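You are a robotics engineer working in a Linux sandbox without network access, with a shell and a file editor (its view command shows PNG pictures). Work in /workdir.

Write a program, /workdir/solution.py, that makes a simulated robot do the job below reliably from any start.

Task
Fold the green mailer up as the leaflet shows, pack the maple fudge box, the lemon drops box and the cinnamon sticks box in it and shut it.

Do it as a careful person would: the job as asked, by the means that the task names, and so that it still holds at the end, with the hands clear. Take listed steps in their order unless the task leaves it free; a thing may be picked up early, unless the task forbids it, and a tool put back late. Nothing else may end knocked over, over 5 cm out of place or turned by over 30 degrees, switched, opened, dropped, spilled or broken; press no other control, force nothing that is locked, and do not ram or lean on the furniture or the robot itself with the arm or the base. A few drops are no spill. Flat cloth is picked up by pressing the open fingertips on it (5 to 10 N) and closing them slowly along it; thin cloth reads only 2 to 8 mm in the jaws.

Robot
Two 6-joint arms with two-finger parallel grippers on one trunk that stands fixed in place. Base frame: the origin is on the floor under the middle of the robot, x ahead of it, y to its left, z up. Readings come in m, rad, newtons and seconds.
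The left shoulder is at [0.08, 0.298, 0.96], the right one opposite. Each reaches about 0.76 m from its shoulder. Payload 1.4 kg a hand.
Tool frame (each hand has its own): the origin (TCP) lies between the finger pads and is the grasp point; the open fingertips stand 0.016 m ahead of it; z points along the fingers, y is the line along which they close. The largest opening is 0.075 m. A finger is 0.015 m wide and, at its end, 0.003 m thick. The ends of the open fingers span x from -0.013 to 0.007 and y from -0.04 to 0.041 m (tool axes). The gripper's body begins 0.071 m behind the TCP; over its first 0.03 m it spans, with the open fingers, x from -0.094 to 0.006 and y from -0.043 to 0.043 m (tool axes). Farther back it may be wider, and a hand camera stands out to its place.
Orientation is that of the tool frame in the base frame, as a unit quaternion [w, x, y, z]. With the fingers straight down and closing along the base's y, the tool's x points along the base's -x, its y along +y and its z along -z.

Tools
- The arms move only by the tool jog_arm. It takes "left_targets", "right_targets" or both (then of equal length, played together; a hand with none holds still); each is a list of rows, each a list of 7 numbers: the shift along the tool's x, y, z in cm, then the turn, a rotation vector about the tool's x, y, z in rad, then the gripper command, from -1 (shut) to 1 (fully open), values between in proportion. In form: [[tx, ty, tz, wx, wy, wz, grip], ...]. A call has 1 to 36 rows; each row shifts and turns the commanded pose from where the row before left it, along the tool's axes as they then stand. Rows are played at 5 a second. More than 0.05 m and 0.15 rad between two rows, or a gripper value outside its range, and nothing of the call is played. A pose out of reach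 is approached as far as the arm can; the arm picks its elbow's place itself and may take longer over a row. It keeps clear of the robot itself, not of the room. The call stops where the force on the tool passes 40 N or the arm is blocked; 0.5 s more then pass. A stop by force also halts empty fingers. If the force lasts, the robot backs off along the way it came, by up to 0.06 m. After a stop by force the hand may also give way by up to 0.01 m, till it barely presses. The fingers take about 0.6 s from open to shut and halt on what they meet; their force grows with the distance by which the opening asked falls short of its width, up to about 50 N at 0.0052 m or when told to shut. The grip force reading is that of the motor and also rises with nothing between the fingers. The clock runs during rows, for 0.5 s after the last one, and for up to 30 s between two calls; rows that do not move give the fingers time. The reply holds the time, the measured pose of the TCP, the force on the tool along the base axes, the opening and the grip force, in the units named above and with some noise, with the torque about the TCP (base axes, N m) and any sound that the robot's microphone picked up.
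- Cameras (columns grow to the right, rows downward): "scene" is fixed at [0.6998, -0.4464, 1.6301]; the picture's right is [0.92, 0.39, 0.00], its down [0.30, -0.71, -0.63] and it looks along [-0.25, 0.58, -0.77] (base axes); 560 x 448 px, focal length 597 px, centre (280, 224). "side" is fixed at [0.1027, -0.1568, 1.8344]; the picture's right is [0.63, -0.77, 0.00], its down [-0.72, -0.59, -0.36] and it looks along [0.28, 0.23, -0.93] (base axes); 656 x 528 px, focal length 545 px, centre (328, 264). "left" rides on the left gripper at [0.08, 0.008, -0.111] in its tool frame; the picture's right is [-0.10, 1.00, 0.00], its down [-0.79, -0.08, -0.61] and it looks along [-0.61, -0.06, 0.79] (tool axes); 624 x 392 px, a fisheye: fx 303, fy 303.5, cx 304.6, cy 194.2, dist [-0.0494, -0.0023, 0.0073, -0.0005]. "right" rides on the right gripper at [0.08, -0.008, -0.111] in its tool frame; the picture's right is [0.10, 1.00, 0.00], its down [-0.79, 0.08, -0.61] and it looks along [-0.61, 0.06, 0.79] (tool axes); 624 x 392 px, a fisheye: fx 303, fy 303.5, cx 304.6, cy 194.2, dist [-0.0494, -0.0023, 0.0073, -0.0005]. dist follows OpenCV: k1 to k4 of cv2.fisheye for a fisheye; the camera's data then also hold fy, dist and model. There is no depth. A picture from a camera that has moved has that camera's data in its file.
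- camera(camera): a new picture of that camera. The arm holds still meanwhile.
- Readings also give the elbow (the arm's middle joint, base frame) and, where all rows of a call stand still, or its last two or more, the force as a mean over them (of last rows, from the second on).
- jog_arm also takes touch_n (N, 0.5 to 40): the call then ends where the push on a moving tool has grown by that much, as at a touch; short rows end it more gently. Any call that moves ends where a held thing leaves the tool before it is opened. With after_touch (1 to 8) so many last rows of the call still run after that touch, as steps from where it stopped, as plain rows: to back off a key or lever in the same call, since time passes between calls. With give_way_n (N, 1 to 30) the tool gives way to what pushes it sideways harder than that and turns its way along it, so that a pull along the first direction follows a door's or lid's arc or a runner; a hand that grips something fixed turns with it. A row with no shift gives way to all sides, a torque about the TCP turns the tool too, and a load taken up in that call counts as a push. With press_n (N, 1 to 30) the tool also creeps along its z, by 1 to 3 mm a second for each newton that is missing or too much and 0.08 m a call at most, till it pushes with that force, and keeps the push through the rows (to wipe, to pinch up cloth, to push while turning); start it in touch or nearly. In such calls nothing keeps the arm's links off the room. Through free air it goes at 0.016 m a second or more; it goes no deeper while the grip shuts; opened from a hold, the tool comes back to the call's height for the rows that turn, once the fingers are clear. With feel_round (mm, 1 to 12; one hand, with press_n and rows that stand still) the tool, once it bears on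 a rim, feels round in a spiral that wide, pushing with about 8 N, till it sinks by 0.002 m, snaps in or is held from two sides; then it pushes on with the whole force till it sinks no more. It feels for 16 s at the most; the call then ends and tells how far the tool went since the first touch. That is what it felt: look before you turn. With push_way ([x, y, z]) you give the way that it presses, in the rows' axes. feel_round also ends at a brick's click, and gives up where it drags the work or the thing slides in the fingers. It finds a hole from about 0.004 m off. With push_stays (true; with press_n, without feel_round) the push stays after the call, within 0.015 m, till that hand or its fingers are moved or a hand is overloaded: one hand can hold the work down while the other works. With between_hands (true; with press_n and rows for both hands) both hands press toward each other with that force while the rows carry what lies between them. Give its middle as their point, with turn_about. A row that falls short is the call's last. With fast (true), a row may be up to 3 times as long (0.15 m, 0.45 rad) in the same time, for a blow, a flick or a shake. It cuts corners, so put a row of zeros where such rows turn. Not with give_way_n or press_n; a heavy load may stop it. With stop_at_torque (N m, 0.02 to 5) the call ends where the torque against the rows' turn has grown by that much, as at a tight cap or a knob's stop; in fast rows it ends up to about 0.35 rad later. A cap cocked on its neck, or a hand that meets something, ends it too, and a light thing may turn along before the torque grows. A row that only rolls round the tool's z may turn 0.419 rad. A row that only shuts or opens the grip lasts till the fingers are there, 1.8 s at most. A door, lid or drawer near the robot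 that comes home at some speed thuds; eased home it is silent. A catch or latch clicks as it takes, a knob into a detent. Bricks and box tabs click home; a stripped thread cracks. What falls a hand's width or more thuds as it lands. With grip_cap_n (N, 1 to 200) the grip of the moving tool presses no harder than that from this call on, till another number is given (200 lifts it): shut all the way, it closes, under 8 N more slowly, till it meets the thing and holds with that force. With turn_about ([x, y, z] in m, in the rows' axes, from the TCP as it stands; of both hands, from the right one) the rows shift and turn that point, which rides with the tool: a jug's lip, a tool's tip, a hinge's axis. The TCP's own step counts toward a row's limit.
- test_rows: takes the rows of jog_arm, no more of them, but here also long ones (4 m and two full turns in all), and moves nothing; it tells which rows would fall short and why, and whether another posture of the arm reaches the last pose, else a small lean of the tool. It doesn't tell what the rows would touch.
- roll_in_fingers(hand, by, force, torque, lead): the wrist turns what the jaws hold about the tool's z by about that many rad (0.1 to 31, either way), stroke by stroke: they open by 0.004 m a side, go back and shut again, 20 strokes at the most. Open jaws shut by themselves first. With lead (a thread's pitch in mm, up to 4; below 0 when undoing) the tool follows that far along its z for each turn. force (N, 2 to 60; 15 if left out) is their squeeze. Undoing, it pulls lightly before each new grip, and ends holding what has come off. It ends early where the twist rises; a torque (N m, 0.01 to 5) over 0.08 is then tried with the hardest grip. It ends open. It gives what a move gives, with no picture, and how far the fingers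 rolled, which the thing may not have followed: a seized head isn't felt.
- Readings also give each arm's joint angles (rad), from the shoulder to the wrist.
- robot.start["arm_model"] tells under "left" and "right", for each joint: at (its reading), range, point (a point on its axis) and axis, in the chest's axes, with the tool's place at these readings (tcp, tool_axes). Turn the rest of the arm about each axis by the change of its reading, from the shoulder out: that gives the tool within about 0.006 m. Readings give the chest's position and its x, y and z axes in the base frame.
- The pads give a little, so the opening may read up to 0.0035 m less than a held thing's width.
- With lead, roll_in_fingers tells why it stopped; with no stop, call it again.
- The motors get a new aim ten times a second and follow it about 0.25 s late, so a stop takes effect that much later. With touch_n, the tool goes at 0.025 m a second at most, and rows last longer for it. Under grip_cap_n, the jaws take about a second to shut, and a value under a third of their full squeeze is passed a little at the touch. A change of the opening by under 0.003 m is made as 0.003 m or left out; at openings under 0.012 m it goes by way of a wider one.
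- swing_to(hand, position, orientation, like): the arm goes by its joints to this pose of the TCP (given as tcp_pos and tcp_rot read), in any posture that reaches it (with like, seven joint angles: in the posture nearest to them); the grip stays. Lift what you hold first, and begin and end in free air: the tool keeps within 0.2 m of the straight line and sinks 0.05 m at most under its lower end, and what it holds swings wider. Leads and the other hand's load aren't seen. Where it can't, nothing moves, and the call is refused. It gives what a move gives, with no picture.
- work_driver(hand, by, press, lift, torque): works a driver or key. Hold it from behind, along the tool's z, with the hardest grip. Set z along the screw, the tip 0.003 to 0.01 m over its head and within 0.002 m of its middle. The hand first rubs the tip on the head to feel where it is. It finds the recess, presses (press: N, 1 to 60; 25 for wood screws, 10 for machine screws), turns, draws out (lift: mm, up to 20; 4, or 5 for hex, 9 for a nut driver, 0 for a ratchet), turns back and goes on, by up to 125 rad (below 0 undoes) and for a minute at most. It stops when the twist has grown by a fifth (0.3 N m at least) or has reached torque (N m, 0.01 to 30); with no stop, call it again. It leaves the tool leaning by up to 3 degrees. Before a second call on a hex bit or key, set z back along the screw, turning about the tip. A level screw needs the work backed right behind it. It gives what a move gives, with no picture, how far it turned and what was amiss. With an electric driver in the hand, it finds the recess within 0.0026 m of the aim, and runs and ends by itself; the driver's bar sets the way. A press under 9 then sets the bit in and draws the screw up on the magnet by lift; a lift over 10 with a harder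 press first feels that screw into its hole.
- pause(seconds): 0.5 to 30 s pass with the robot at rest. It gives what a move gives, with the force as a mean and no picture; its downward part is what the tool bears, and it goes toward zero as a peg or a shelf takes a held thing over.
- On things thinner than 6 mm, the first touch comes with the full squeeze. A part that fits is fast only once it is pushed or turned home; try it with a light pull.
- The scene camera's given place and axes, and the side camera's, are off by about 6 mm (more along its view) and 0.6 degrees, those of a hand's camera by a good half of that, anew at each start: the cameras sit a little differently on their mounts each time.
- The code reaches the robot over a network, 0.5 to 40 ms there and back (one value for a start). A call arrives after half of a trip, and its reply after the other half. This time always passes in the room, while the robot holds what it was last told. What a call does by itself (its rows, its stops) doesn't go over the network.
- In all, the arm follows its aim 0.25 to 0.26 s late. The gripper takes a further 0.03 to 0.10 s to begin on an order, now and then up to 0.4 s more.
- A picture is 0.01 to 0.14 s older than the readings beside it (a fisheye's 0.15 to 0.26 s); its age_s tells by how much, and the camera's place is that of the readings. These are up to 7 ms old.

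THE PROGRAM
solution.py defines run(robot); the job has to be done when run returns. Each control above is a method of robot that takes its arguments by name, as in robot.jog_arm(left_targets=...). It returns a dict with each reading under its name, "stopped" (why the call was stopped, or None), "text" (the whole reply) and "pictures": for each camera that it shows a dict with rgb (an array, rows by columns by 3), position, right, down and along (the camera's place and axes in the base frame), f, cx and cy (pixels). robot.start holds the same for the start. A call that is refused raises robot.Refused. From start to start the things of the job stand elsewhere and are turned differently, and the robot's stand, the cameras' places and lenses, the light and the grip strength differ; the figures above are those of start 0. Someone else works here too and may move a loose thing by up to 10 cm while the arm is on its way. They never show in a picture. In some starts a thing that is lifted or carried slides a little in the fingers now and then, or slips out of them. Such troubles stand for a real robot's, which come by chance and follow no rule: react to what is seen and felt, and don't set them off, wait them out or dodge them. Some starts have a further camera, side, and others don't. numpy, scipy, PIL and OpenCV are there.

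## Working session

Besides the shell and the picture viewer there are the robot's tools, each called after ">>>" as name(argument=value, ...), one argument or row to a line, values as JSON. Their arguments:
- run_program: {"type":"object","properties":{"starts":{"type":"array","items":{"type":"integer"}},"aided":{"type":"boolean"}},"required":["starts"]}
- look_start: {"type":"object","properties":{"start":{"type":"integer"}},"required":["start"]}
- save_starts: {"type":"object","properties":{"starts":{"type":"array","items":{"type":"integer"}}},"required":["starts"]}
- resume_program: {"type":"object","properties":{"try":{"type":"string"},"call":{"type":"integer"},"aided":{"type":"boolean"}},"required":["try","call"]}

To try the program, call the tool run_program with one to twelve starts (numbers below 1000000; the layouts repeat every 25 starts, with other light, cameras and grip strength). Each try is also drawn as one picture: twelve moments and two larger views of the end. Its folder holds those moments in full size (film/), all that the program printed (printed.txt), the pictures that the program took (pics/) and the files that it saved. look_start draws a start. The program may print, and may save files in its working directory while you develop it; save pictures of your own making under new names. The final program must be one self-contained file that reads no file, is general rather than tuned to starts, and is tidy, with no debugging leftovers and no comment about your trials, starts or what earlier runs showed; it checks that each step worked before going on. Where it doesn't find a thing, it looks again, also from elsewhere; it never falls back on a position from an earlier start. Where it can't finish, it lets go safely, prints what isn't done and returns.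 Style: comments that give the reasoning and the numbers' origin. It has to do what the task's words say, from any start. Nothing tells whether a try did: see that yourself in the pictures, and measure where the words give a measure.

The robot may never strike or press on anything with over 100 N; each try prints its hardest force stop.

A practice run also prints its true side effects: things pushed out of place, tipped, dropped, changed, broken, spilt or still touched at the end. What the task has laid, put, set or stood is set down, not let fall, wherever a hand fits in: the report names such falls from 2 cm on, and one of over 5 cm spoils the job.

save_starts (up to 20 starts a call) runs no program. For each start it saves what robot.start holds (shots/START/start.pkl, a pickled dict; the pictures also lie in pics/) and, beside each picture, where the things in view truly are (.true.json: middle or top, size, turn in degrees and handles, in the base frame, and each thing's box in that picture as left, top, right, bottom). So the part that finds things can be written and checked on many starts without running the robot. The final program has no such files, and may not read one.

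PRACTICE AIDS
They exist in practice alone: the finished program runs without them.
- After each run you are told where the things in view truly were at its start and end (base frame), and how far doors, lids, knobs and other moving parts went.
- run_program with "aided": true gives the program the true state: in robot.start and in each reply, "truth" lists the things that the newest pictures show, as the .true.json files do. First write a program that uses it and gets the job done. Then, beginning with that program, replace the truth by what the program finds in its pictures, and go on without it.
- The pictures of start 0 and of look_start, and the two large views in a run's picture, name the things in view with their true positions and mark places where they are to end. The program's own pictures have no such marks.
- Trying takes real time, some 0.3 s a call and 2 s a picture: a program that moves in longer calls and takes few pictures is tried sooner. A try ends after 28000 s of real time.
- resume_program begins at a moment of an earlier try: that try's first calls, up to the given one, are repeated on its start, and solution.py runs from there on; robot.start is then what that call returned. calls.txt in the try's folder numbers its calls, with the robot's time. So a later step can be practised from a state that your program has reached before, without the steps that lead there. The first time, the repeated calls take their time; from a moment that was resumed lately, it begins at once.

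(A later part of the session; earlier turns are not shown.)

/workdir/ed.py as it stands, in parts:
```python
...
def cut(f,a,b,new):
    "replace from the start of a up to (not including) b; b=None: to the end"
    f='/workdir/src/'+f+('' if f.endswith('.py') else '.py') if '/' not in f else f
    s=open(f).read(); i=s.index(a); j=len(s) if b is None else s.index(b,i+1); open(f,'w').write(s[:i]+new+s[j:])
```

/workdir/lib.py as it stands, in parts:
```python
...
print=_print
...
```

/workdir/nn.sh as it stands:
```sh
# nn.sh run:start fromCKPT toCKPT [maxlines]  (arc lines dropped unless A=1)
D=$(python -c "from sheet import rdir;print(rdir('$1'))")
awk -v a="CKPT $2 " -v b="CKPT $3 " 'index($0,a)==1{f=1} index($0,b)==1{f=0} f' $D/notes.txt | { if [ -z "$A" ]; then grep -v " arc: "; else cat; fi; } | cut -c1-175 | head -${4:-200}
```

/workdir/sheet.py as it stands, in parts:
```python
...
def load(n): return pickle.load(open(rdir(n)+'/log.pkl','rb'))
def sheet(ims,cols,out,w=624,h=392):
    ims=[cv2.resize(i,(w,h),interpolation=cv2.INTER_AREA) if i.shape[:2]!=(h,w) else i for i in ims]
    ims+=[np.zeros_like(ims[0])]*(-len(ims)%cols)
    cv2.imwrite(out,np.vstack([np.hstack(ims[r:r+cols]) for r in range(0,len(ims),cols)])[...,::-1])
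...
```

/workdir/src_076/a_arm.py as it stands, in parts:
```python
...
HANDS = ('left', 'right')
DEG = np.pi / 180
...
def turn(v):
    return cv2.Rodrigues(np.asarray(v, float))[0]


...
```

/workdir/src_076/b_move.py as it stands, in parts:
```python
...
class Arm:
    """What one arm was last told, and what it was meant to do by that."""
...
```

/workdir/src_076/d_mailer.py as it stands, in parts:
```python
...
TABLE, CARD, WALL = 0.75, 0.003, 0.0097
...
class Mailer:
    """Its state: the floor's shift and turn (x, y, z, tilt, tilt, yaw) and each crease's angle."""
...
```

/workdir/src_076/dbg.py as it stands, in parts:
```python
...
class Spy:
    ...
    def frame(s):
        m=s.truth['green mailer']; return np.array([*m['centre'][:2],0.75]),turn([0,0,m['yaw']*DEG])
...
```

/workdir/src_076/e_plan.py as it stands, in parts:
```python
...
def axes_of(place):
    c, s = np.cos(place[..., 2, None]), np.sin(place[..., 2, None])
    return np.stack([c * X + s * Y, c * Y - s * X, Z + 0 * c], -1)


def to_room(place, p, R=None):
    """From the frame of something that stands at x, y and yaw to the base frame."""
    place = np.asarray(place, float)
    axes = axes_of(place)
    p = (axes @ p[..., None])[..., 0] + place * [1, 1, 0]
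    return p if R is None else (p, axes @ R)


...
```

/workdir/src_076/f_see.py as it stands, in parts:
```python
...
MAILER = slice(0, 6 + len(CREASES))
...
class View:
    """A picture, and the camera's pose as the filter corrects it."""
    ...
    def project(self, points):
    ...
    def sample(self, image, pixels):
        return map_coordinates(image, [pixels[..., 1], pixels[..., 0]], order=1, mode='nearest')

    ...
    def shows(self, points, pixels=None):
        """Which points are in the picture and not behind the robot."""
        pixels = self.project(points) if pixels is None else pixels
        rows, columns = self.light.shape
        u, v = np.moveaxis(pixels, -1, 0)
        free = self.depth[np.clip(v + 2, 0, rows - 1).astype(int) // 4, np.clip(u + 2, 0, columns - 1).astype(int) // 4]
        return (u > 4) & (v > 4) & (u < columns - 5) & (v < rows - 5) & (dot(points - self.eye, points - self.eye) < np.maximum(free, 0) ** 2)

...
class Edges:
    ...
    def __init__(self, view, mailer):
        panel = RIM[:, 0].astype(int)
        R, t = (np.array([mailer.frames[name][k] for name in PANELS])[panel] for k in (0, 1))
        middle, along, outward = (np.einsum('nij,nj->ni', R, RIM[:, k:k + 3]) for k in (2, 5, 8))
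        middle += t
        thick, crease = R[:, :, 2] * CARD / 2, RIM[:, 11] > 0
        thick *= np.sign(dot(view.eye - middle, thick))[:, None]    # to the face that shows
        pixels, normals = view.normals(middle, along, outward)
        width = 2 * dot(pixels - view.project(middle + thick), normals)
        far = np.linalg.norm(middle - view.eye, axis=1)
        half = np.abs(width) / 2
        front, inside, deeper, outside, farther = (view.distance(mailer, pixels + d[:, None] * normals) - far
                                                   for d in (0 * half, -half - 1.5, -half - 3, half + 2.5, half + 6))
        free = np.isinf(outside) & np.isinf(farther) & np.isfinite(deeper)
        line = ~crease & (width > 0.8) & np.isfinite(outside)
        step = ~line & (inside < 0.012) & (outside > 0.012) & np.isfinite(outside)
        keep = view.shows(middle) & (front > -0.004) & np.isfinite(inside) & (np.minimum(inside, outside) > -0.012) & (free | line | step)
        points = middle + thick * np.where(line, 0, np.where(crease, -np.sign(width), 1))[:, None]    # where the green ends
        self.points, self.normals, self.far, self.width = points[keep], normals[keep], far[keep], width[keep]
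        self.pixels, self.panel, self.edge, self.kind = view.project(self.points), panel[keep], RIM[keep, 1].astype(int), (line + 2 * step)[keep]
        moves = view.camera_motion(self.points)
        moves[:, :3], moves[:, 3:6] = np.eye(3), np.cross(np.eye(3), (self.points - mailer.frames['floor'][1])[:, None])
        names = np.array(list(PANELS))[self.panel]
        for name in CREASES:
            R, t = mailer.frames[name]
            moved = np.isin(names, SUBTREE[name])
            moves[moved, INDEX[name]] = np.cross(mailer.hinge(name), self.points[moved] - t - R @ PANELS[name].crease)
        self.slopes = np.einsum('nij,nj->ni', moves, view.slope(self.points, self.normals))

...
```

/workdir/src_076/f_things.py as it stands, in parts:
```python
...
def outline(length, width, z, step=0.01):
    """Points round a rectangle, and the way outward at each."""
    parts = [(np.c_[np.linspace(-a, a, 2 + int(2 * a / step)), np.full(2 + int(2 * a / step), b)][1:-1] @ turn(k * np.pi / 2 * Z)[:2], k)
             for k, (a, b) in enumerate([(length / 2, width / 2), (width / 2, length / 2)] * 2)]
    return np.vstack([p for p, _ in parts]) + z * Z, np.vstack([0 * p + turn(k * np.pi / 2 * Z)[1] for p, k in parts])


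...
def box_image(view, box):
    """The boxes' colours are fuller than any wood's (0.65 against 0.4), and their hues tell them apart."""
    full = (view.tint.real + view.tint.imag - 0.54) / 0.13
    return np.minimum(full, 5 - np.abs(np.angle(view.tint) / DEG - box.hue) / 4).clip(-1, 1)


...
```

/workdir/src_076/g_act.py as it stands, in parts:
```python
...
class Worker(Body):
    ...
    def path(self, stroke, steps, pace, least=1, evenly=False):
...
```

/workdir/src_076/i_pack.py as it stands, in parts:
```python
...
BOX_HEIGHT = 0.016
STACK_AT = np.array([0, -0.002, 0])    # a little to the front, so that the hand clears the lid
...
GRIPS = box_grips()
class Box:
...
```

```bash
cd /workdir; sh nn.sh 76:62 C0 D3 | cut -c1-150 | grep -v "^   look\|   locate"; A=1 sh nn.sh 76:62 D3 zz 26 | cut -c1-140; grep -h "True true" runs/07[36]_*/notes.txt | awk '{$1="";print}' | cut -c1-70 | sort -t'[' -k2 -g | awk 'NR<=6||NR>=58'
```

```text
CKPT C0 call 727 clock 985.4 wall 1595
--- maple fudge right 4 False
     aim 0.21 [-91.5 87.6] 2.4
While packing the maple fudge box: it is not where it was.
   736 see0 309/342 [] [-15 6 2]  | 
     741 maple fudge False true [412.7 50.2 16] 13 tilt 0 err [-6 18]
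--- maple fudge right 4 False
     aim 0 [25.5 -22.4] 5.0
  749 touch: off [4 2 -5] w 74.7 F [2 3 7] Ft [0 10 0]  moved [13 10 -2]
    height 0
  751 shut: off [0 -2 8] w 51.4 F [-2 -11 1] Ft [1 10 0]  moved [13 10 -2]
  760 down: off [-2 1 5] w 51.4 F [2 -1 9] Ft [1 -3 1]  moved [13 10 -2]
   767 see0 387/424 [] [-15 6 2]  | 
     773 maple fudge False true [209 14.9 0] 147 tilt 0 err [-11 8]
--- maple fudge left 3 True
     aim 0.95 [-7.4 6.4] 1.0
  780 touch: off [-1 -3 -4] w 74.7 F [-2 -3 9]  moved [13 10 -2]
    height 2
  784 shut: off [0 1 3] w 51.8 F [1 0 0] Ft [5 6 1]  moved [13 10 -2]
  798 down: off [0 2 3] w 51.8 F [2 0 11]  moved [13 10 -1]
   805 see0 388/427 [] [-15 6 1]  | 
     810 maple fudge True true [13.4 11.8 3] 179 tilt 0 err [-15 12]
CKPT C1 call 810 clock 1084.9 wall 1738
--- lemon drops left -2 True
     aim 0.39 [1.5 9.1] -0.7
  821 touch: off [-42 -8 -10] rot [-4 9 2] w 74.4 F [4 0 11] Ft [209 73 18]  moved [13 10 -2]
    height -4
  827 shut: off [2 -1 -1] w 53.3 F [5 4 7] Ft [188 61 8]  moved [13 10 -2]
  839 down: off [0 -2 -3] w 52.9 F [-2 -1 7] Ft [3 -5 -3]  moved [13 10 -1]
   846 see0 509/556 [] [-15 6 2]  | 
     851 lemon drops True true [17.5 8.8 19] 0 tilt 0 err [-14 9]
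CKPT C2 call 851 clock 1141.8 wall 1823
--- cinnamon sticks left 2 True
     aim 0.23 [0 10.1] -1.0
  lag left 79 [-0.01 0.16 -0.19 0.27 0.03 0.03]
Stopped: stopped in row 2 (left hand): the force on the tool passed its limit a
  lag left 72 [0 0.15 -0.12 0.11 0.03 0.03]
Stopped: stopped in row 3 (left hand): the force on the tool passed its limit a
  862 touch: off [-17 -8 -19] rot [-2 4 0] w 74.7 F [7 4 0]  moved [13 9 -2]
    height -14
  lag left 41 [0 0.13 -0.17 0.14 0.01 -0.02]
Stopped: stopped in row 2 (left hand): the force on the tool passed its limit a
  lag left 46 [0 0.13 -0.16 0.14 0.03 -0.03]
Stopped: stopped in row 2 (left hand): the force on the tool passed its limit a
  869 shut: off [-4 -3 4] w 44.0 F [-19 -10 10] Ft [193 102 2]  moved [13 9 -2]
  lag left 25 [0 0.04 -0.18 0.25 -0.01 0.01]
Stopped: stopped in row 7 (left hand): the force on the tool passed its limit a
  882 down: off [0 1 -5] w 44.0 F [-3 -1 9] Ft [-5 6 19]  moved [13 10 -2]
   889 see0 532/586 [] [-15 6 2]  | 
     894 cinnamon sticks True true [34.3 20 35] -2 tilt 0 err [-13 10]
CKPT D call 894 clock 1202.4 wall 1924
relocate [(['left'], 0.3, 0.227, -91, False)]
  909 hold: off [3 2 2] w 2.2 F [-6 -1 -1] Ft [7 4 9]  moved [13 13 -1]
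  910 slid: off [1 3 0] w 2.2 F [3 4 -1] Ft [2 7 10]  moved [5 -3 -32]
   917 see0 444/513 [] [-15 6 1]  | 
CKPT D0 call 917 clock 1251.7 wall 2002
  929 hold: off [-1 0 -1] w 2.2 F [2 -2 9] Ft [0 8 10]  moved [5 15 -1]
--- tuck swing right 11
  935 grip: off [0 -2 2] w 1.9 F [2 -3 0] back=89 lid=-34 tuck=10 moved [5 14 -1]
  960 peak5: off [1 3 2] w 1.9 F [0 1 0] lid=-62 tuck=118 moved [5 14 -2]
   967 see0 440/521 ['tuck 68'] [-15 6 2]  | lid=-31 tuck=69
CKPT D1 call 967 clock 1308.7 wall 2128
  981 hold: off [-1 -2 -2] w 2.6 F [-1 -1 8] Ft [3 -1 0]  moved [6 17 -1]
--- wing L push left 10
  1017 peak4: off [-2 1 0] F [2 2 2] Ft [1 2 15] lid=-43 wingL=156 moved [6 17 -1]
   1024 see0 530/624 ['wing L 94'] [-15 6 1] beL:90>77 | lid~-38 wingL=93
CKPT D2 call 1024 clock 1375.0 wall 2261
  1042 hold: off [1 -2 0] w 2.6 F [1 2 6] Ft [-5 -2 16]  moved [5 13 -2]
--- wing R push right 7
  1073 peak3: off [-1 2 2] F [1 -1 0] Ft [-3 1 0]  moved [3 14 0]
   1080 see0 586/693 ['wing R 97'] [-16 6 1] beL:90>77 | lid~-38 wingR=98
CKPT D3 call 1080 clock 1445.0 wall 2375
--- lid shut left 10
   look 1087 left 1  [-2 -3 0] [-15 7 1] beL:90>77
  1093 arc: off [-1 -2 -3] w 75.1 F [-1 7 1] Ft [2 28 13] lid=-36 tuck=72 moved [7 16 -1]
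  1097 arc: off [0 4 0] w 75.1 F [0 6 2] Ft [1 23 12] lid=-17 tuck=76 moved [7 16 -1]
  1101 arc: off [1 2 -1] w 75.1 F [2 4 3] Ft [1 18 10] lid=5 tuck=89 moved [7 16 -1]
  1104 arc: off [2 -3 0] w 58.5 F [2 2 4] Ft [2 19 10] lid=22 tuck=97 moved [7 16 -1]
  1107 arc: off [1 -4 -1] w 44.4 F [2 2 4] Ft [2 16 8] lid=38 tuck=112 moved [7 16 -1]
  1109 arc: off [-4 4 -3] w 50.0 F [-1 0 4] Ft [3 13 9] lid=44 tuck=115 moved [6 22 -2]
  lag left 21 [-0.01 -0.01 0.03 0.02 0.06 0.02]
Stopped: stopped in row 2 (left hand): the held thing left the tool; the comman
  1110 arc: off [-3 6 6] w 46.2 F [0 1 2] lid=50 moved [6 24 -2]
  1112 arc: off [-3 1 2] w 44.0 F [-1 -1 10] Ft [-1 2 -7] lid=63 tuck=111 wingR=89 moved [6 24 -2]
  1113 arc: off [2 9 4] w 44.8 F [0 -6 6] Ft [1 -2 -5]  moved [9 30 -1]
  1114 arc: off [3 8 5] w 48.5 F [-2 -5 3] Ft [1 -1 -5] tuck=108 moved [9 30 0]
  1115 arc: off [4 7 3] w 49.2 F [-1 5 2] Ft [0 1 -4]  moved [8 20 0]
  1116 arc: off [2 8 3] w 52.5 F [2 1 3] Ft [0 3 -3]  moved [8 20 0]
  1117 arc: off [2 6 3] w 56.6 F [0 0 5] Ft [0 3 -3] tuck=106 moved [8 18 0]
  1118 arc: off [2 7 3] w 59.9 F [0 0 5] Ft [-2 2 -3]  moved [8 18 0]
  1119 arc: off [1 8 4] w 65.5 F [0 1 6] Ft [-2 4 -5]  moved [8 18 0]
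  1120 arc: off [-1 8 3] w 70.7 F [1 -2 10] Ft [-2 4 -6] lid=65 moved [8 18 0]
  1121 arc: off [1 12 7] rot [3 0 -1] w 74.7 F [-2 -4 13] Ft [-2 2 -10]  moved [8 18 0]
  1122 arc: off [1 16 10] rot [3 -1 -1] w 74.7 F [-2 -5 17] Ft [0 4 -12]  moved [8 18 0]
left hand   row 1 (row 1: the arm would meet the robot's body; short by 0.014 m and 0.017 rad)
  1124 arc: off [2 20 22] rot [4 -1 -1] w 74.7 F [0 -2 4] lid=67 moved [8 18 0]
  1125 pressed: off [2 21 22] rot [4 -1 -1] w 74.7 F [1 0 3]  moved [8 18 0]
 lemon drops True true [-15.3 -1.2 19] 2 tilt 0 err [9 -1]
 cinnamon sticks True true [-14.8 0.2 35] 2 tilt 0 err [-2 0]
 maple fudge True true [-13.7 -2.6 3] 1 tilt 0 err [9 1]
 maple fudge True true [-10 1.8 3] 0 tilt 0 err [-1 -3]
 cinnamon sticks True true [-7.9 -5.7 35] 1 tilt 0 err [11 -2]
 maple fudge True true [-7.9 -12.3 3] 179 tilt 0 err [7 -5]
 cinnamon sticks True true [14.5 -0.4 35] -1 tilt 0 err [-8 11]
 cinnamon sticks True true [15 3.3 35] -1 tilt 0 err [-9 5]
 lemon drops True true [15.9 1.7 19] 178 tilt 0 err [-12 5]
 lemon drops True true [17.5 8.8 19] 0 tilt 0 err [-14 9]
 maple fudge True true [19.7 0.2 3] 178 tilt 0 err [-11 18]
 cinnamon sticks True true [31.3 -2.3 35] -2 tilt 0 err [-5 10]
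 cinnamon sticks True true [34.3 20 35] -2 tilt 0 err [-13 10]
```

```bash
cd /workdir; cat src/f_things.py | sed -n 1,100p; cat pp.py; cat sheet.py; cat > t63.py <<'E'
from lib import *
import glob,os
out=[]
for d in sorted(glob.glob('runs/07[36]_*')):
    if not os.path.exists(d+'/log.pkl'): continue
    L=load(d[6:8]+':'+d.split('start')[1])
    for l in L:
        if l.get('ctx') and l['ctx']['by'][:2]==['aim','set_box'] and l['kw']['camera'] in HANDS:
            l['pic']=dict(l['pic'],rgb=np.array(l['pic']['rgb'])); out.append((d[5:],l))
    del L
pickle.dump(out,open('held.pkl','wb')); print(len(out))
ims=[cv2.resize(l['pic']['rgb'],(312,196)) for _,l in out[::2][:30]]
cv2.imwrite('v/s.png',np.vstack([np.hstack(ims[i:i+5]) for i in range(0,30,5)])[...,::-1])
E
python t63.py
```

```text
# ------------------------------------------------- finding things on the table
def sweep(views, images, model, weights, centre, reach, cell, yaws, room=None):
    """Lays a model's points at every place of a grid, and sums the images' weighted values there. Gives the best sum and its place."""
    n, m = int(reach / cell), int(np.linalg.norm(model[:, :2], axis=1).max() / cell) + 1
    grid = centre[:2] + cell * np.mgrid[-n - m:n + m + 1, -n - m:n + m + 1].transpose(1, 2, 0)
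    heights, level = np.unique(np.round(model[:, 2] / cell) * cell if np.ptp(model[:, 2]) > 0.02 else model[:, 2], return_inverse=True)
    layers = [sum(view.values(image, np.dstack([grid, np.full(grid.shape[:2], z)])) for view, image in zip(views, images)) for z in heights]
    off_table = 0 if room is None else room.inland(np.dstack([grid, 0 * grid[..., 0]])[m:-m, m:-m]) < 0.01
    best = -np.inf, None
    for yaw in yaws:
        cells = m + np.round(model @ turn(yaw * Z).T / cell).astype(int)
        sums = sum(w * layers[k][i:i + 2 * n + 1, j:j + 2 * n + 1] for w, k, (i, j, _) in zip(weights, level, cells)) - 9 * off_table
        i, j = np.unravel_index(sums.argmax(), sums.shape)
        if sums[i, j] > best[0]:
            best = sums[i, j], np.r_[grid[m + i, m + j], yaw]
    return best


def search(views, images, model, weights, centre, reach, cell, yaws, room=None):
    _, place = sweep(views, images, model, weights, centre, reach, cell, yaws, room)
    return sweep(views, images, model, weights, place, 1.5 * cell, cell / 3, place[2] + (yaws[1] - yaws[0]) * np.linspace(-1, 1, 9))


def contrast(inside, outside):
    """A model that scores 1 for each view in which an image is 1 at some points and -1 at others."""
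    return np.vstack([inside, outside]), np.r_[np.full(len(inside), 0.5 / len(inside)), np.full(len(outside), -0.5 / len(outside))]


def outline(length, width, z, step=0.01):
    """Points round a rectangle, and the way outward at each."""
    parts = [(np.c_[np.linspace(-a, a, 2 + int(2 * a / step)), np.full(2 + int(2 * a / step), b)][1:-1] @ turn(k * np.pi / 2 * Z)[:2], k)
             for k, (a, b) in enumerate([(length / 2, width / 2), (width / 2, length / 2)] * 2)]
    return np.vstack([p for p, _ in parts]) + z * Z, np.vstack([0 * p + turn(k * np.pi / 2 * Z)[1] for p, k in parts])


def find_mailer(views, mailer, reach, yaws):
    """Wherever it stands, all of the card must look green."""
    own = mailer.placed()
    model = np.vstack([(0.85 * panel.corners + 0.15 * panel.middle) @ own.frames[name][0].T + own.frames[name][1] for name, panel in PANELS.items()])
    images = [np.clip((view.green - 0.15) / 0.1, -1, 1) for view in views]
    weights = np.full(len(model), 1 / len(model))
    if not own.state[6:].round(1).any():    # round a flat blank, nothing is green
        ring = np.unique(np.round((RIM[::3, 2:5] + 0.025 * RIM[::3, 8:11]) / 0.01), axis=0) * 0.01 + TABLE * Z
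        model, weights = contrast(model, ring[own.gap(ring, PANELS) > 0.015])
    return search(views, images, model, weights, mailer.place, reach, 0.012, yaws)


# The leaflet is 0.42 by 0.3 m and leans back on a stand. It is known by its three rows of green drawings.
LEAFLET_LEAN = turn(-29.3 * DEG * X)


def leaflet_block(place):
    return np.r_[place[:2], TABLE], axes_of(place) @ LEAFLET_LEAN, np.array([-0.222, -0.008, -0.1]), np.array([0.222, 0.12, 0.31])


def find_leaflet(views, mailer):
    drawings = [[x + dx, 0, z] for x in (-137, -3, 133) for z in (48, 134, 217) for dx in (-12, 12)]
    paper = [[x, 0, z] for x in (-200, -70, 65, 200) for z in (48, 134, 217)] + [[x, 0, 275] for x in (-137, -3, 133)]
    model = contrast(*(np.array(points) / 1000 @ LEAFLET_LEAN.T + TABLE * Z for points in (drawings, paper)))
    images = [np.where(view.green > 0.08, 1 - view.covered(mailer), -1.0 * (np.abs(view.tint) < 0.13)) for view in views]
    return search(views, images, *model, mailer.place, 0.55, 0.015, np.arange(-180, 180, 6) * DEG)


BOARD = (0.15, 0.26, 0.016)    # that the boxes lie on
ON_BOARD = TABLE + BOARD[2]


def find_board(views, near):
    """It is lighter than the table."""
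    images = [np.clip(4 * np.log((view.light + 10) / 135), -1.5, 1.5) for view in views]
    rim, out = outline(*BOARD[:2], ON_BOARD)
    return search(views, images, *contrast(rim - 0.006 * out, rim + 0.008 * out), near, 0.13, 0.006, np.arange(0, 180, 4) * DEG)


def find_table_edges(views, mailer, yaw, width=1.05):
    """The table's front, left and right edge, each as a point and the way onto the table."""
    images = [view.like(0.25 + 0.17j, 0.15) for view in views]    # its dark wood
    right, back, _ = turn(yaw * Z).T

    def sharpness(feet, way, along, first, last):
        lines = feet[:, None] + np.linspace(first, last, 50)[:, None] * along
        return sum(np.mean(view.values(image, lines + 0.008 * way) - view.values(image, lines - 0.008 * way), 1) / 2 for view, image in zip(views, images))
    depths = ((mailer.rims() - mailer.origin) @ back).min() - np.arange(0, 0.12, 0.003)
    scores = sharpness(mailer.origin + depths[:, None] * back, back, right, -0.3, 0.4)
    depth = depths[scores.argmax() if scores.max() > 0.25 else 0]    # where no edge shows, the table may end right at the blank
    middles = mailer.origin + np.arange(-0.28, 0.28, 0.003)[:, None] * right
    middle = middles[np.argmax(sum(sharpness(middles - width / 2 * way, way, back, depth, depth + 0.55) for way in (right, -right)))]
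    return [(mailer.origin + depth * back, back), *((middle - (width / 2 - 0.02) * way, way) for way in (right, -right))]


def box_image(view, box):
    """The boxes' colours are fuller than any wood's (0.65 against 0.4), and their hues tell them apart."""
    full = (view.tint.real + view.tint.imag - 0.54) / 0.13
    return np.minimum(full, 5 - np.abs(np.angle(view.tint) / DEG - box.hue) / 4).clip(-1, 1)


def find_box(views, box, near, reach, bottoms, room=None):
    """By its colour, which must end at its outline; the floor beside the table may be as orange as a box. Gives score and place."""
# pp.py RUN:START n n n ... -> v/s.png (pictures taken at the calls nearest to these)
from sheet import *
ims=[]
for a in sys.argv[1:]:
    if ':' in a: L=[l for l in load(a) if l['pic'] is not None]; tag=a; continue
    l=min(L,key=lambda l:abs(l['n']-int(a))); ims.append(cv2.putText(l['pic']['rgb'].copy(),f"{tag} {l['n']} {l['kw']['camera']}",(4,20),0,0.6,(255,255,0),2))
sheet(ims,3 if len(ims)>4 else 2,'v/s.png')
import pickle,sys,numpy as np,cv2,glob
def rdir(n):
    a,*b=str(n).split(':'); return glob.glob(f'/workdir/runs/{int(a):03d}_start{b[0] if b else "*"}')[0]
def load(n): return pickle.load(open(rdir(n)+'/log.pkl','rb'))
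def sheet(ims,cols,out,w=624,h=392):
    ims=[cv2.resize(i,(w,h),interpolation=cv2.INTER_AREA) if i.shape[:2]!=(h,w) else i for i in ims]
    ims+=[np.zeros_like(ims[0])]*(-len(ims)%cols)
    cv2.imwrite(out,np.vstack([np.hstack(ims[r:r+cols]) for r in range(0,len(ims),cols)])[...,::-1])
if __name__=='__main__':
    L=[l for l in load(sys.argv[1]) if l['pic'] is not None]; print([(k,l['kw']['camera']) for k,l in enumerate(L)])
    idx=list(map(int,sys.argv[2:])) or range(len(L))
    sheet([cv2.putText(L[i]['pic']['rgb'].copy(),f"{i}:{L[i]['n']}",(4,20),0,0.6,(255,255,0),2) for i in idx],3 if len(idx)>4 else 2,'v/s.png')
65
```

View /workdir/v/s.png

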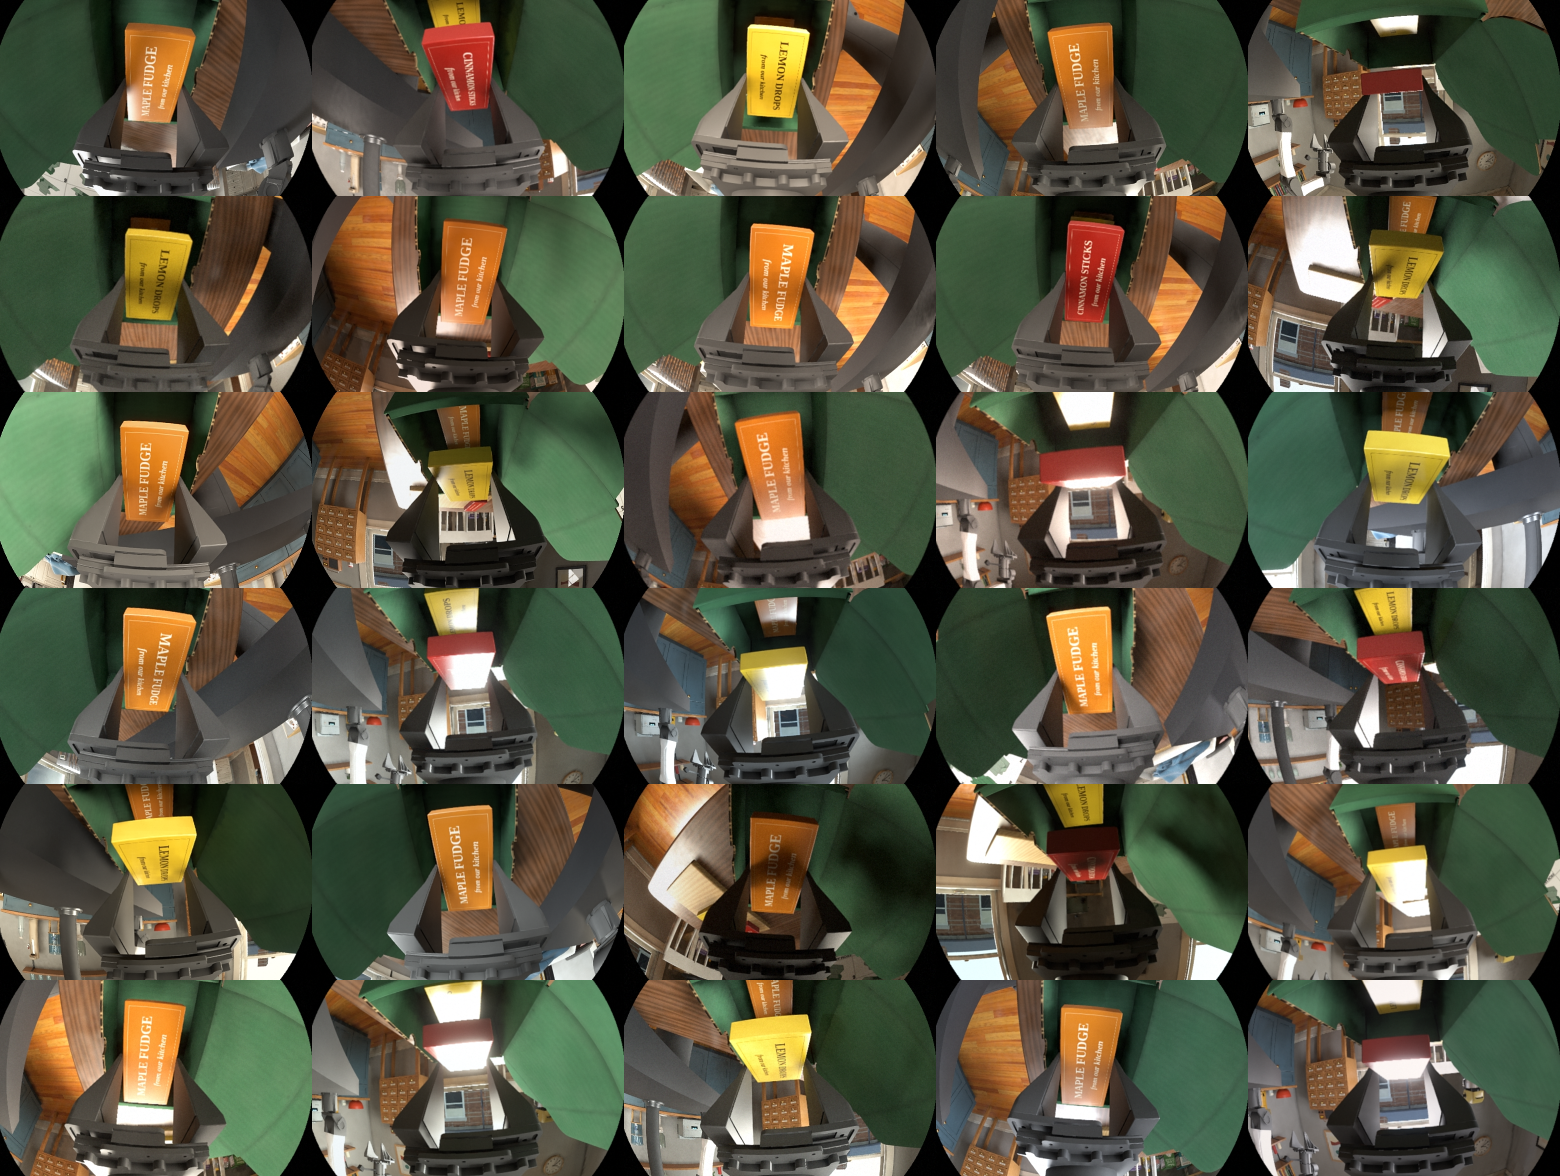

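```bash
cd /workdir; sed -n 100,125p src/f_things.py; cat > t64.py <<'E'
from lib import *
import glob,os
rows=[]
for d in sorted(glob.glob('runs/07[0-6]_*')):
    if not os.path.exists(d+'/log.pkl') or not os.path.exists(d+'/ck_C0.pkl'): continue
    L=load(d[6:8]+':'+d.split('start')[1]); last=None
    for i,l in enumerate(L):
        c=l.get('ctx')
        if not c: continue
        if c['by'][:2]==['aim_at','lift_box'] and l['kw']['camera'] in HANDS:
            h=l['kw']['camera']; last=h,i
        if c['by'][:2]==['aim','set_box'] and l['kw']['camera'] in HANDS and last:
            h,i0=last; last=None
            sh=next(x for x in L[i0:] if x['r'][h+'_grip_width']<0.06); w,x,y,z=sh['r'][h+'_tcp_rot']; R=Rotation.from_quat([x,y,z,w]).as_matrix()
            nx=next((x for x in L[i:] if x.get('ctx') and x['ctx']['info'] and 'box' in x['ctx']['info'] and x['ctx']['info']['box']+' box' in x['fresh'] and 'green mailer' in x['fresh']),None)
            if nx is None: continue
            b=nx['ctx']['info']['box']; t=nx['truth']; m=t['green mailer']; o=turn(m['yaw']*DEG*Z).T@(np.array(t[b+' box']['centre'])-m['centre'])*1000
            rows.append((round(np.degrees(np.arccos(-R[2,2]))*np.sign(R[2,0])),round(sh['r'][h+'_joint angles'][3],2),d[6:8]+':'+d.split('start')[1],b[:3],h[0],o[:2].round().tolist()))
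for r in sorted(rows,key=lambda r:-abs(r[-1][0]))[:22]: print(*r)
A=np.array([[r[0],r[1],*r[-1]] for r in rows]); print(len(A))
for nm,k in (('el<.7',A[:,1]<.7),('.7-1',(A[:,1]>=.7)&(A[:,1]<1)),('>1',A[:,1]>=1),('lean<-30',A[:,0]<-30),('|lean|<=30',abs(A[:,0])<=30),('lean>30',A[:,0]>30)): print(nm,k.sum(),A[k,2:].std(0).round(1),np.abs(A[k,2:]).max(0))
E
python t64.py
```

```text
    """By its colour, which must end at its outline; the floor beside the table may be as orange as a box. Gives score and place."""
    images = [cv2.morphologyEx(box_image(view, box), cv2.MORPH_CLOSE, np.ones((5, 5))) for view in views]    # closes the lettering
    inside = np.array(list(itertools.product(np.linspace(-0.9, 0.9, 11), np.linspace(-0.8, 0.8, 5), [0]))) * box.half
    model, weights = contrast(inside, outline(box.length + 0.018, box.width + 0.018, 0)[0])
    return max((search(views, images, model + (z + 0.7 * BOX_HEIGHT) * Z, weights, near, reach, 0.006, np.arange(0, 180, 8) * DEG, room)
                for z in bottoms), key=lambda found: found[0])


def fit_box(view, box, place):
    """Moves the outlines of the box's faces onto the edge of its colour. Gives the contrast there, and the place.

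    At a low angle, the window's glare turns the top white; the sides that show then keep their colour."""
    image, eye = box_image(view, box), (view.eye - np.r_[place[:2], box.bottom]) @ axes_of(place)
    faces = [(BOX_HEIGHT * Z, np.eye(3), box.length, box.width)]
    for way, length in ((X, box.width), (-X, box.width), (Y, box.length), (-Y, box.length)):
        if (eye - way * box.half) @ way > 0.015:
            faces.append((way * box.half + BOX_HEIGHT / 2 * Z, np.array([np.cross(Z, way), Z, way]), length, BOX_HEIGHT))
    rim, out = np.hstack([np.array(outline(*size, 0, 0.003)) @ axes + [[middle], [0 * Z]] for middle, axes, *size in faces])
    moves, best = np.array(list(itertools.product(range(-3, 4), range(-3, 4), range(-2, 3)))) * [1, 1, 10], 0
    for gap in (0.005, 0.003, 0.0015):
        places = place + gap * moves
        inner, outer = (view.sample(image, view.project(to_room(places[:, None], rim + s * gap * out + box.bottom * Z))) for s in (-1, 1))
        scores = (view.shows(to_room(places[:, None], rim + box.bottom * Z)) * np.maximum(inner - outer, 0)).sum(1) * 0.003 / (box.length + box.width) / 4
        place = places[np.argmax(scores - 0.002 * np.abs(moves / [1, 1, 5]).sum(1))]
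        best = max(best, scores.max())
    return best, place
-36 1.1 71:39 lem l [120.0, 188.0]
-37 1.07 73:89 lem l [109.0, 193.0]
-48 0.32 76:97 cin l [23.0, 2.0]
-52 0.44 76:62 cin l [21.0, 11.0]
-52 0.59 73:93 cin l [-17.0, 0.0]
-26 1.09 71:39 lem l [13.0, 15.0]
0 1.31 70:29 lem r [-10.0, -0.0]
3 0.91 70:44 map r [-10.0, 2.0]
-4 1.31 71:69 map r [-10.0, -0.0]
-3 2.57 73:84 map r [-9.0, -1.0]
-51 0.78 73:91 cin l [-9.0, -1.0]
-25 0.68 73:94 lem r [9.0, -6.0]
-52 0.39 70:42 cin l [8.0, -1.0]
-40 0.69 70:44 cin l [-8.0, 0.0]
-28 0.72 73:77 cin l [-8.0, -3.0]
4 1.1 76:98 map r [-8.0, -0.0]
-56 0.39 70:33 cin l [-7.0, 2.0]
-31 0.77 76:95 lem r [7.0, -4.0]
0 1.74 70:29 map r [-6.0, 0.0]
-2 1.17 71:51 lem l [-6.0, 0.0]
4 1.7 71:61 map r [-6.0, -4.0]
-3 2.23 73:84 lem r [-6.0, -0.0]
110
el<.7 30 [7.6 3.2] [23 11]
.7-1 33 [4 2.4] [10 7]
>1 47 [23.9 38.8] [120 193]
lean<-30 50 [23.3 37.7] [120 193]
|lean|<=30 60 [4.9 2.9] [13 15]
numpy/_core/_methods.py:222: RuntimeWarning: Degrees of freedom <= 0 for slice
  ret = _var(a, axis=axis, dtype=dtype, out=out, ddof=ddof,
numpy/_core/_methods.py:180: RuntimeWarning: invalid value encountered in divide
  arrmean = um.true_divide(arrmean, div, out=arrmean,
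numpy/_core/_methods.py:211: RuntimeWarning: invalid value encountered in divide
  ret = um.true_divide(
Traceback (most recent call last):
  File "/workdir/t64.py", line 21, in <module>
    for nm,k in (('el<.7',A[:,1]<.7),('.7-1',(A[:,1]>=.7)&(A[:,1]<1)),('>1',A[:,1]>=1),('lean<-30',A[:,0]<-30),('|lean|<=30',abs(A[:,0])<=30),('lean>30',A[:,0]>30)): print(nm,k.sum(),A[k,2:].std(0).round(1),np.abs(A[k,2:]).max(0))
                                                                                                                                                                                                               ~~~~~~~~~~~~~~~~~~~^^^
ValueError: zero-size array to reduction operation maximum which has no identity
```

```bash
cd /workdir; grep -n "class View" -A62 src/f_see.py | cut -c1-170; cat > t65.py <<'E'
from lib import *
import glob,os
out=[]
for d in sorted(glob.glob('runs/07[0-6]_*')):
    if not os.path.exists(d+'/log.pkl') or not os.path.exists(d+'/ck_C0.pkl'): continue
    L=load(d[6:8]+':'+d.split('start')[1])
    for i,l in enumerate(L):
        c=l.get('ctx')
        if c and c['by'][:2]==['aim','set_box'] and l['kw']['camera'] in HANDS:
            nx=next((x for x in L[i:] if x.get('ctx') and x['ctx']['info'] and 'box' in x['ctx']['info'] and x['ctx']['info']['box']+' box' in x['fresh'] and 'green mailer' in x['fresh']),None)
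            if nx is None: continue
            b=nx['ctx']['info']['box']; t=nx['truth']; m=t['green mailer']; o=turn(m['yaw']*DEG*Z).T@(np.array(t[b+' box']['centre'])-m['centre'])*1000
            if abs(o[0])<60: out.append((d[6:8]+':'+d.split('start')[1],l,b,o))
pickle.dump(out,open('held.pkl','wb')); print(len(out))
E
python t65.py
```

```text
17:class View:
18-    """A picture, and the camera's pose as the filter corrects it."""
19-
20-    def __init__(self, name, picture, arms, state):
21-        self.name, self.data = name, picture
22-        r, g, b = np.moveaxis(gaussian_filter(picture['rgb'].astype(np.float32), (0.7, 0.7, 0)), -1, 0)
23-        self.light = (r + g + b) / 3
24-        self.excess = g - (r + b) / 2
25-        self.green = (g - r) / (self.light + 15)    # card about 0.4, grey 0, wood below 0
26-        self.tint = (r - g + 1j * (g - b)) / (np.maximum(r, g) + 8)    # the colour without its brightness
27-        self.read = arms[name].seat if name in HANDS else camera_pose(picture)
28-        self.arms = {hand: (arm.q_read - arm.slack(), arm.width) for hand, arm in arms.items()}
29-        self.carried = arms[name].carried if name in HANDS else None
30-        self.place(state)
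31-        self.depth = self.robot_depth()
32-
33-    def like(self, tint, within):
34-        """From 1 for a colour down to -1 for any that is so far from it."""
35-        return np.clip(3 - 4 * np.abs(self.tint - tint) / within, -1, 1).astype(np.float32)
36-
37-    def place(self, state):
38-        self.joints = {hand: q + state[LASTING[hand]] + state[PASSING[hand]] for hand, (q, _) in self.arms.items()}
39-        p, R = self.read
40-        if self.name in HANDS:
41-            self.tool = forward(self.name, self.joints[self.name])
42-            p, R = self.tool[0] + self.tool[1] @ p, self.tool[1] @ R
43-        mount = state[MOUNT[self.name]]
44-        self.eye, self.axes = p + R @ mount[:3], R @ turn(mount[3:])
45-
46-    def project(self, points):
47-        d = self.data
48-        x, y, z = np.moveaxis((points - self.eye) @ self.axes, -1, 0)
49-        if 'dist' not in d:
50-            z = np.maximum(z, 1e-3)
51-            return np.stack([d['cx'] + d['f'] * x / z, d['cy'] + d['f'] * y / z], -1)
52-        r = np.maximum(np.hypot(x, y), 1e-9)
53-        a = np.minimum(np.arctan2(r, z), 1.5)
54-        s = a * np.polyval([*d['dist'][::-1], 1], a * a) / r
55-        return np.stack([d['cx'] + d['f'] * x * s, d['cy'] + d['fy'] * y * s], -1)
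56-
57-    def rays(self, pixels):
58-        d = self.data
59-        u = (pixels - [d['cx'], d['cy']]) / [d['f'], d.get('fy', d['f'])]
60-        r = np.maximum(np.linalg.norm(u, axis=-1, keepdims=True), 1e-9)
61-        a = np.arctan(r)
62-        if 'dist' in d:
63-            for _ in range(6):
64-                a = r / np.polyval([*d['dist'][::-1], 1], a * a)
65-        return np.concatenate([u / r * np.sin(a), np.cos(a)], -1) @ self.axes.T
66-
67-    def sample(self, image, pixels):
68-        return map_coordinates(image, [pixels[..., 1], pixels[..., 0]], order=1, mode='nearest')
69-
70-    def robot_depth(self, pad=0.006):
71-        """For every fourth row and column, how far the view is free of the robot."""
72-        rows, columns = self.light.shape
73-        rays = self.rays(np.mgrid[:columns:4, :rows:4].T.astype(float))
74-        depth = np.where(rays @ self.axes[:, 2] > 0.5, 9.0, 0)    # a fisheye's picture ends at 60 degrees
75-        for hand, q in self.joints.items():
76-            opening = self.arms[hand][1]
77-            centres, radii = arm_bulk(hand, q, opening)
78-            if hand == self.name:
79-                centres, radii = (a[len(HAND_BALLS):] for a in arm_balls(hand, q))
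108
```

```bash
cd /workdir; python - <<'E'
from ed import *
cut('f_things.py','def fit_box(',None,'''def face_outlines(box, eye):
    """Points round those faces of a box that are turned to an eye, and the way outward at each; all in the box's own frame.

    At a low angle, the window's glare turns the top white; the sides that show then keep their colour."""
    faces = [(BOX_HEIGHT * Z, np.eye(3), box.length, box.width)]
    for way, length in ((X, box.width), (-X, box.width), (Y, box.length), (-Y, box.length)):
        if (eye - way * box.half) @ way > 0.015:
            faces.append((way * box.half + BOX_HEIGHT / 2 * Z, np.array([np.cross(Z, way), Z, way]), length, BOX_HEIGHT))
    return np.hstack([np.array(outline(*size, 0, 0.003)) @ axes + [[middle], [0 * Z]] for middle, axes, *size in faces])


def colour_steps(view, image, box, inner, outer):
    """What each pair of points adds to a box's score, which is 1 if its colour ends sharply all round its top."""
    inside, outside = (view.sample(image, view.project(points)) for points in (inner, outer))
    return np.maximum(inside - outside, 0) * 0.003 / (box.length + box.width) / 4


def fit_box(view, box, place):
    """Moves the outlines of a box that lies level onto the edge of its colour. Gives the score and the place."""
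    image, (rim, out) = box_image(view, box), face_outlines(box, (view.eye - np.r_[place[:2], box.bottom]) @ axes_of(place))
    moves, best = np.array(list(itertools.product(range(-3, 4), range(-3, 4), range(-2, 3)))) * [1, 1, 10], 0
    for gap in (0.005, 0.003, 0.0015):
        places = place + gap * moves
        inner, on, outer = (to_room(places[:, None], rim + s * gap * out + box.bottom * Z) for s in (-1, 0, 1))
        scores = (view.shows(on) * colour_steps(view, image, box, inner, outer)).sum(1)
        place = places[np.argmax(scores - 0.002 * np.abs(moves / [1, 1, 5]).sum(1))]
        best = max(best, scores.max())
    return best, place


def fit_held(view, box, stroke):
    """How far a box lies in the jaws from where a stroke has it, in the box's own frame. Gives the score and that shift."""
    p, R, _, _ = view.tool
    origin, axes = p + R @ stroke.tip, R @ stroke.R.T
    image, (rim, out) = box_image(view, box), face_outlines(box, (view.eye - origin) @ axes)
    shifts = np.array(list(itertools.product(range(-30, 31, 2), (-2, 0, 2), range(-8, 9, 2)))) / 1000
    best = -1, None
    for pitch in (-6, -3, 0, 3, 6):
        inner, outer = (origin + (shifts[:, None] + (rim + s * 0.002 * out) @ turn(pitch * DEG * Y).T) @ axes.T for s in (-1, 1))
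        scores = colour_steps(view, image, box, inner, outer).sum(1) - np.abs(shifts) @ [1, 1, 2] - 0.003 * abs(pitch)
        best = max(best, (scores.max(), shifts[scores.argmax()]), key=lambda found: found[0])
    return best
''')
E
cat > t66.py <<'E'
from lib import *
import types
S=pickle.load(open('held.pkl','rb')); rows=[]; ims=[]
for tag,l,b,o in S:
    c=l['ctx']; arms={}
    for h,x in c['arms'].items(): a=Arm.__new__(Arm); a.__dict__.update(x); arms[h]=a
    h=l['kw']['camera']; v=View(h,l['pic'],arms,c['state']); M=Mailer(c['state'][MAILER]); box=Box(b)
    p,R=arms[h].wanted; O,T,_=GRIPS; Rl=M.axes.T@R; pl=M.axes.T@(p-M.origin*[1,1,0]); want=STACK_AT+(TABLE+0.095)*Z
    k=np.argmin(np.abs(O-Rl).sum((1,2))*.05+np.linalg.norm(pl+np.einsum('nij,nj->ni',O,T)-want,axis=1))
    st=types.SimpleNamespace(R=O[k],tip=T[k]); t=time.time(); sc,d=fit_held(v,box,st); dt=time.time()-t
    lean=round(np.degrees(np.arccos(-R[2,2]))*np.sign(R[2,0])); rows.append((tag,b[:3],lean,round(sc,2),(d*1000).round(),o[:2].round(),round(o[0]-d[0]*1000)))
    if abs(rows[-1][-1])>7 or abs(o[0])>12:
        print(*rows[-1]); im=l['pic']['rgb'].copy(); P,Q,_,_=v.tool; org,ax=P+Q@st.tip,Q@st.R.T; rim,_=face_outlines(box,(v.eye-org)@ax)
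        for u in v.project(org+(rim+d)@ax.T): cv2.circle(im,(int(u[0]),int(u[1])),1,(0,255,255),-1)
        ims.append(cv2.putText(im,f'{tag} {rows[-1][-1]}',(4,20),0,.6,(255,255,0),2))
A=np.array([[r[2],r[3],r[4][0],r[5][0],r[6]] for r in rows]); print(dt)
for nm,k in (('lean<-42',A[:,0]<-42),('-42..-20',(A[:,0]>=-42)&(A[:,0]<-20)),('rest',A[:,0]>=-20)): print(nm,k.sum(),'score',np.percentile(A[k,1],[0,10,50]),'before',A[k,3].mean().round(1),A[k,3].std().round(1),'after',A[k,4].mean().round(1),A[k,4].std().round(1),abs(A[k,4]).max())
sheet(ims[:12],4,'v/s.png',400,250)
E
OMP_NUM_THREADS=1 python t66.py
```

```text
70:42 lem -40 0.8 [10 -2 4] [1 -2] -9
70:43 cin -50 0.38 [-8 0 -4] [1 -1] 9
70:44 cin -40 0.59 [0 0 4] [-8 0] -8
71:39 lem -25 0.72 [-4 0 0] [13 15] 17
71:68 map -10 0.93 [-6 0 -2] [4 -5] 10
73:93 cin -50 0.24 [-18 -2 8] [-17 0] 1
76:62 cin -50 0.27 [12 0 -4] [21 11] 9
76:75 cin -45 0.68 [12 -2 -2] [2 2] -10
76:95 cin -45 0.03 [-6 0 -4] [5 -3] 11
76:97 cin -50 0.08 [18 0 0] [23 2] 5
76:99 cin -50 0.37 [-8 0 0] [1 0] 9
0.08191156387329102
lean<-42 21 score [0.03 0.11 0.37] before 0.6 8.8 after 2.0 5.1 11.0
-42..-20 35 score [0.22 0.348 0.75] before 0.3 4.3 after -0.0 4.8 17.0
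rest 52 score [0.59 0.691 0.875] before -1.6 4.4 after -0.4 3.2 10.0
```

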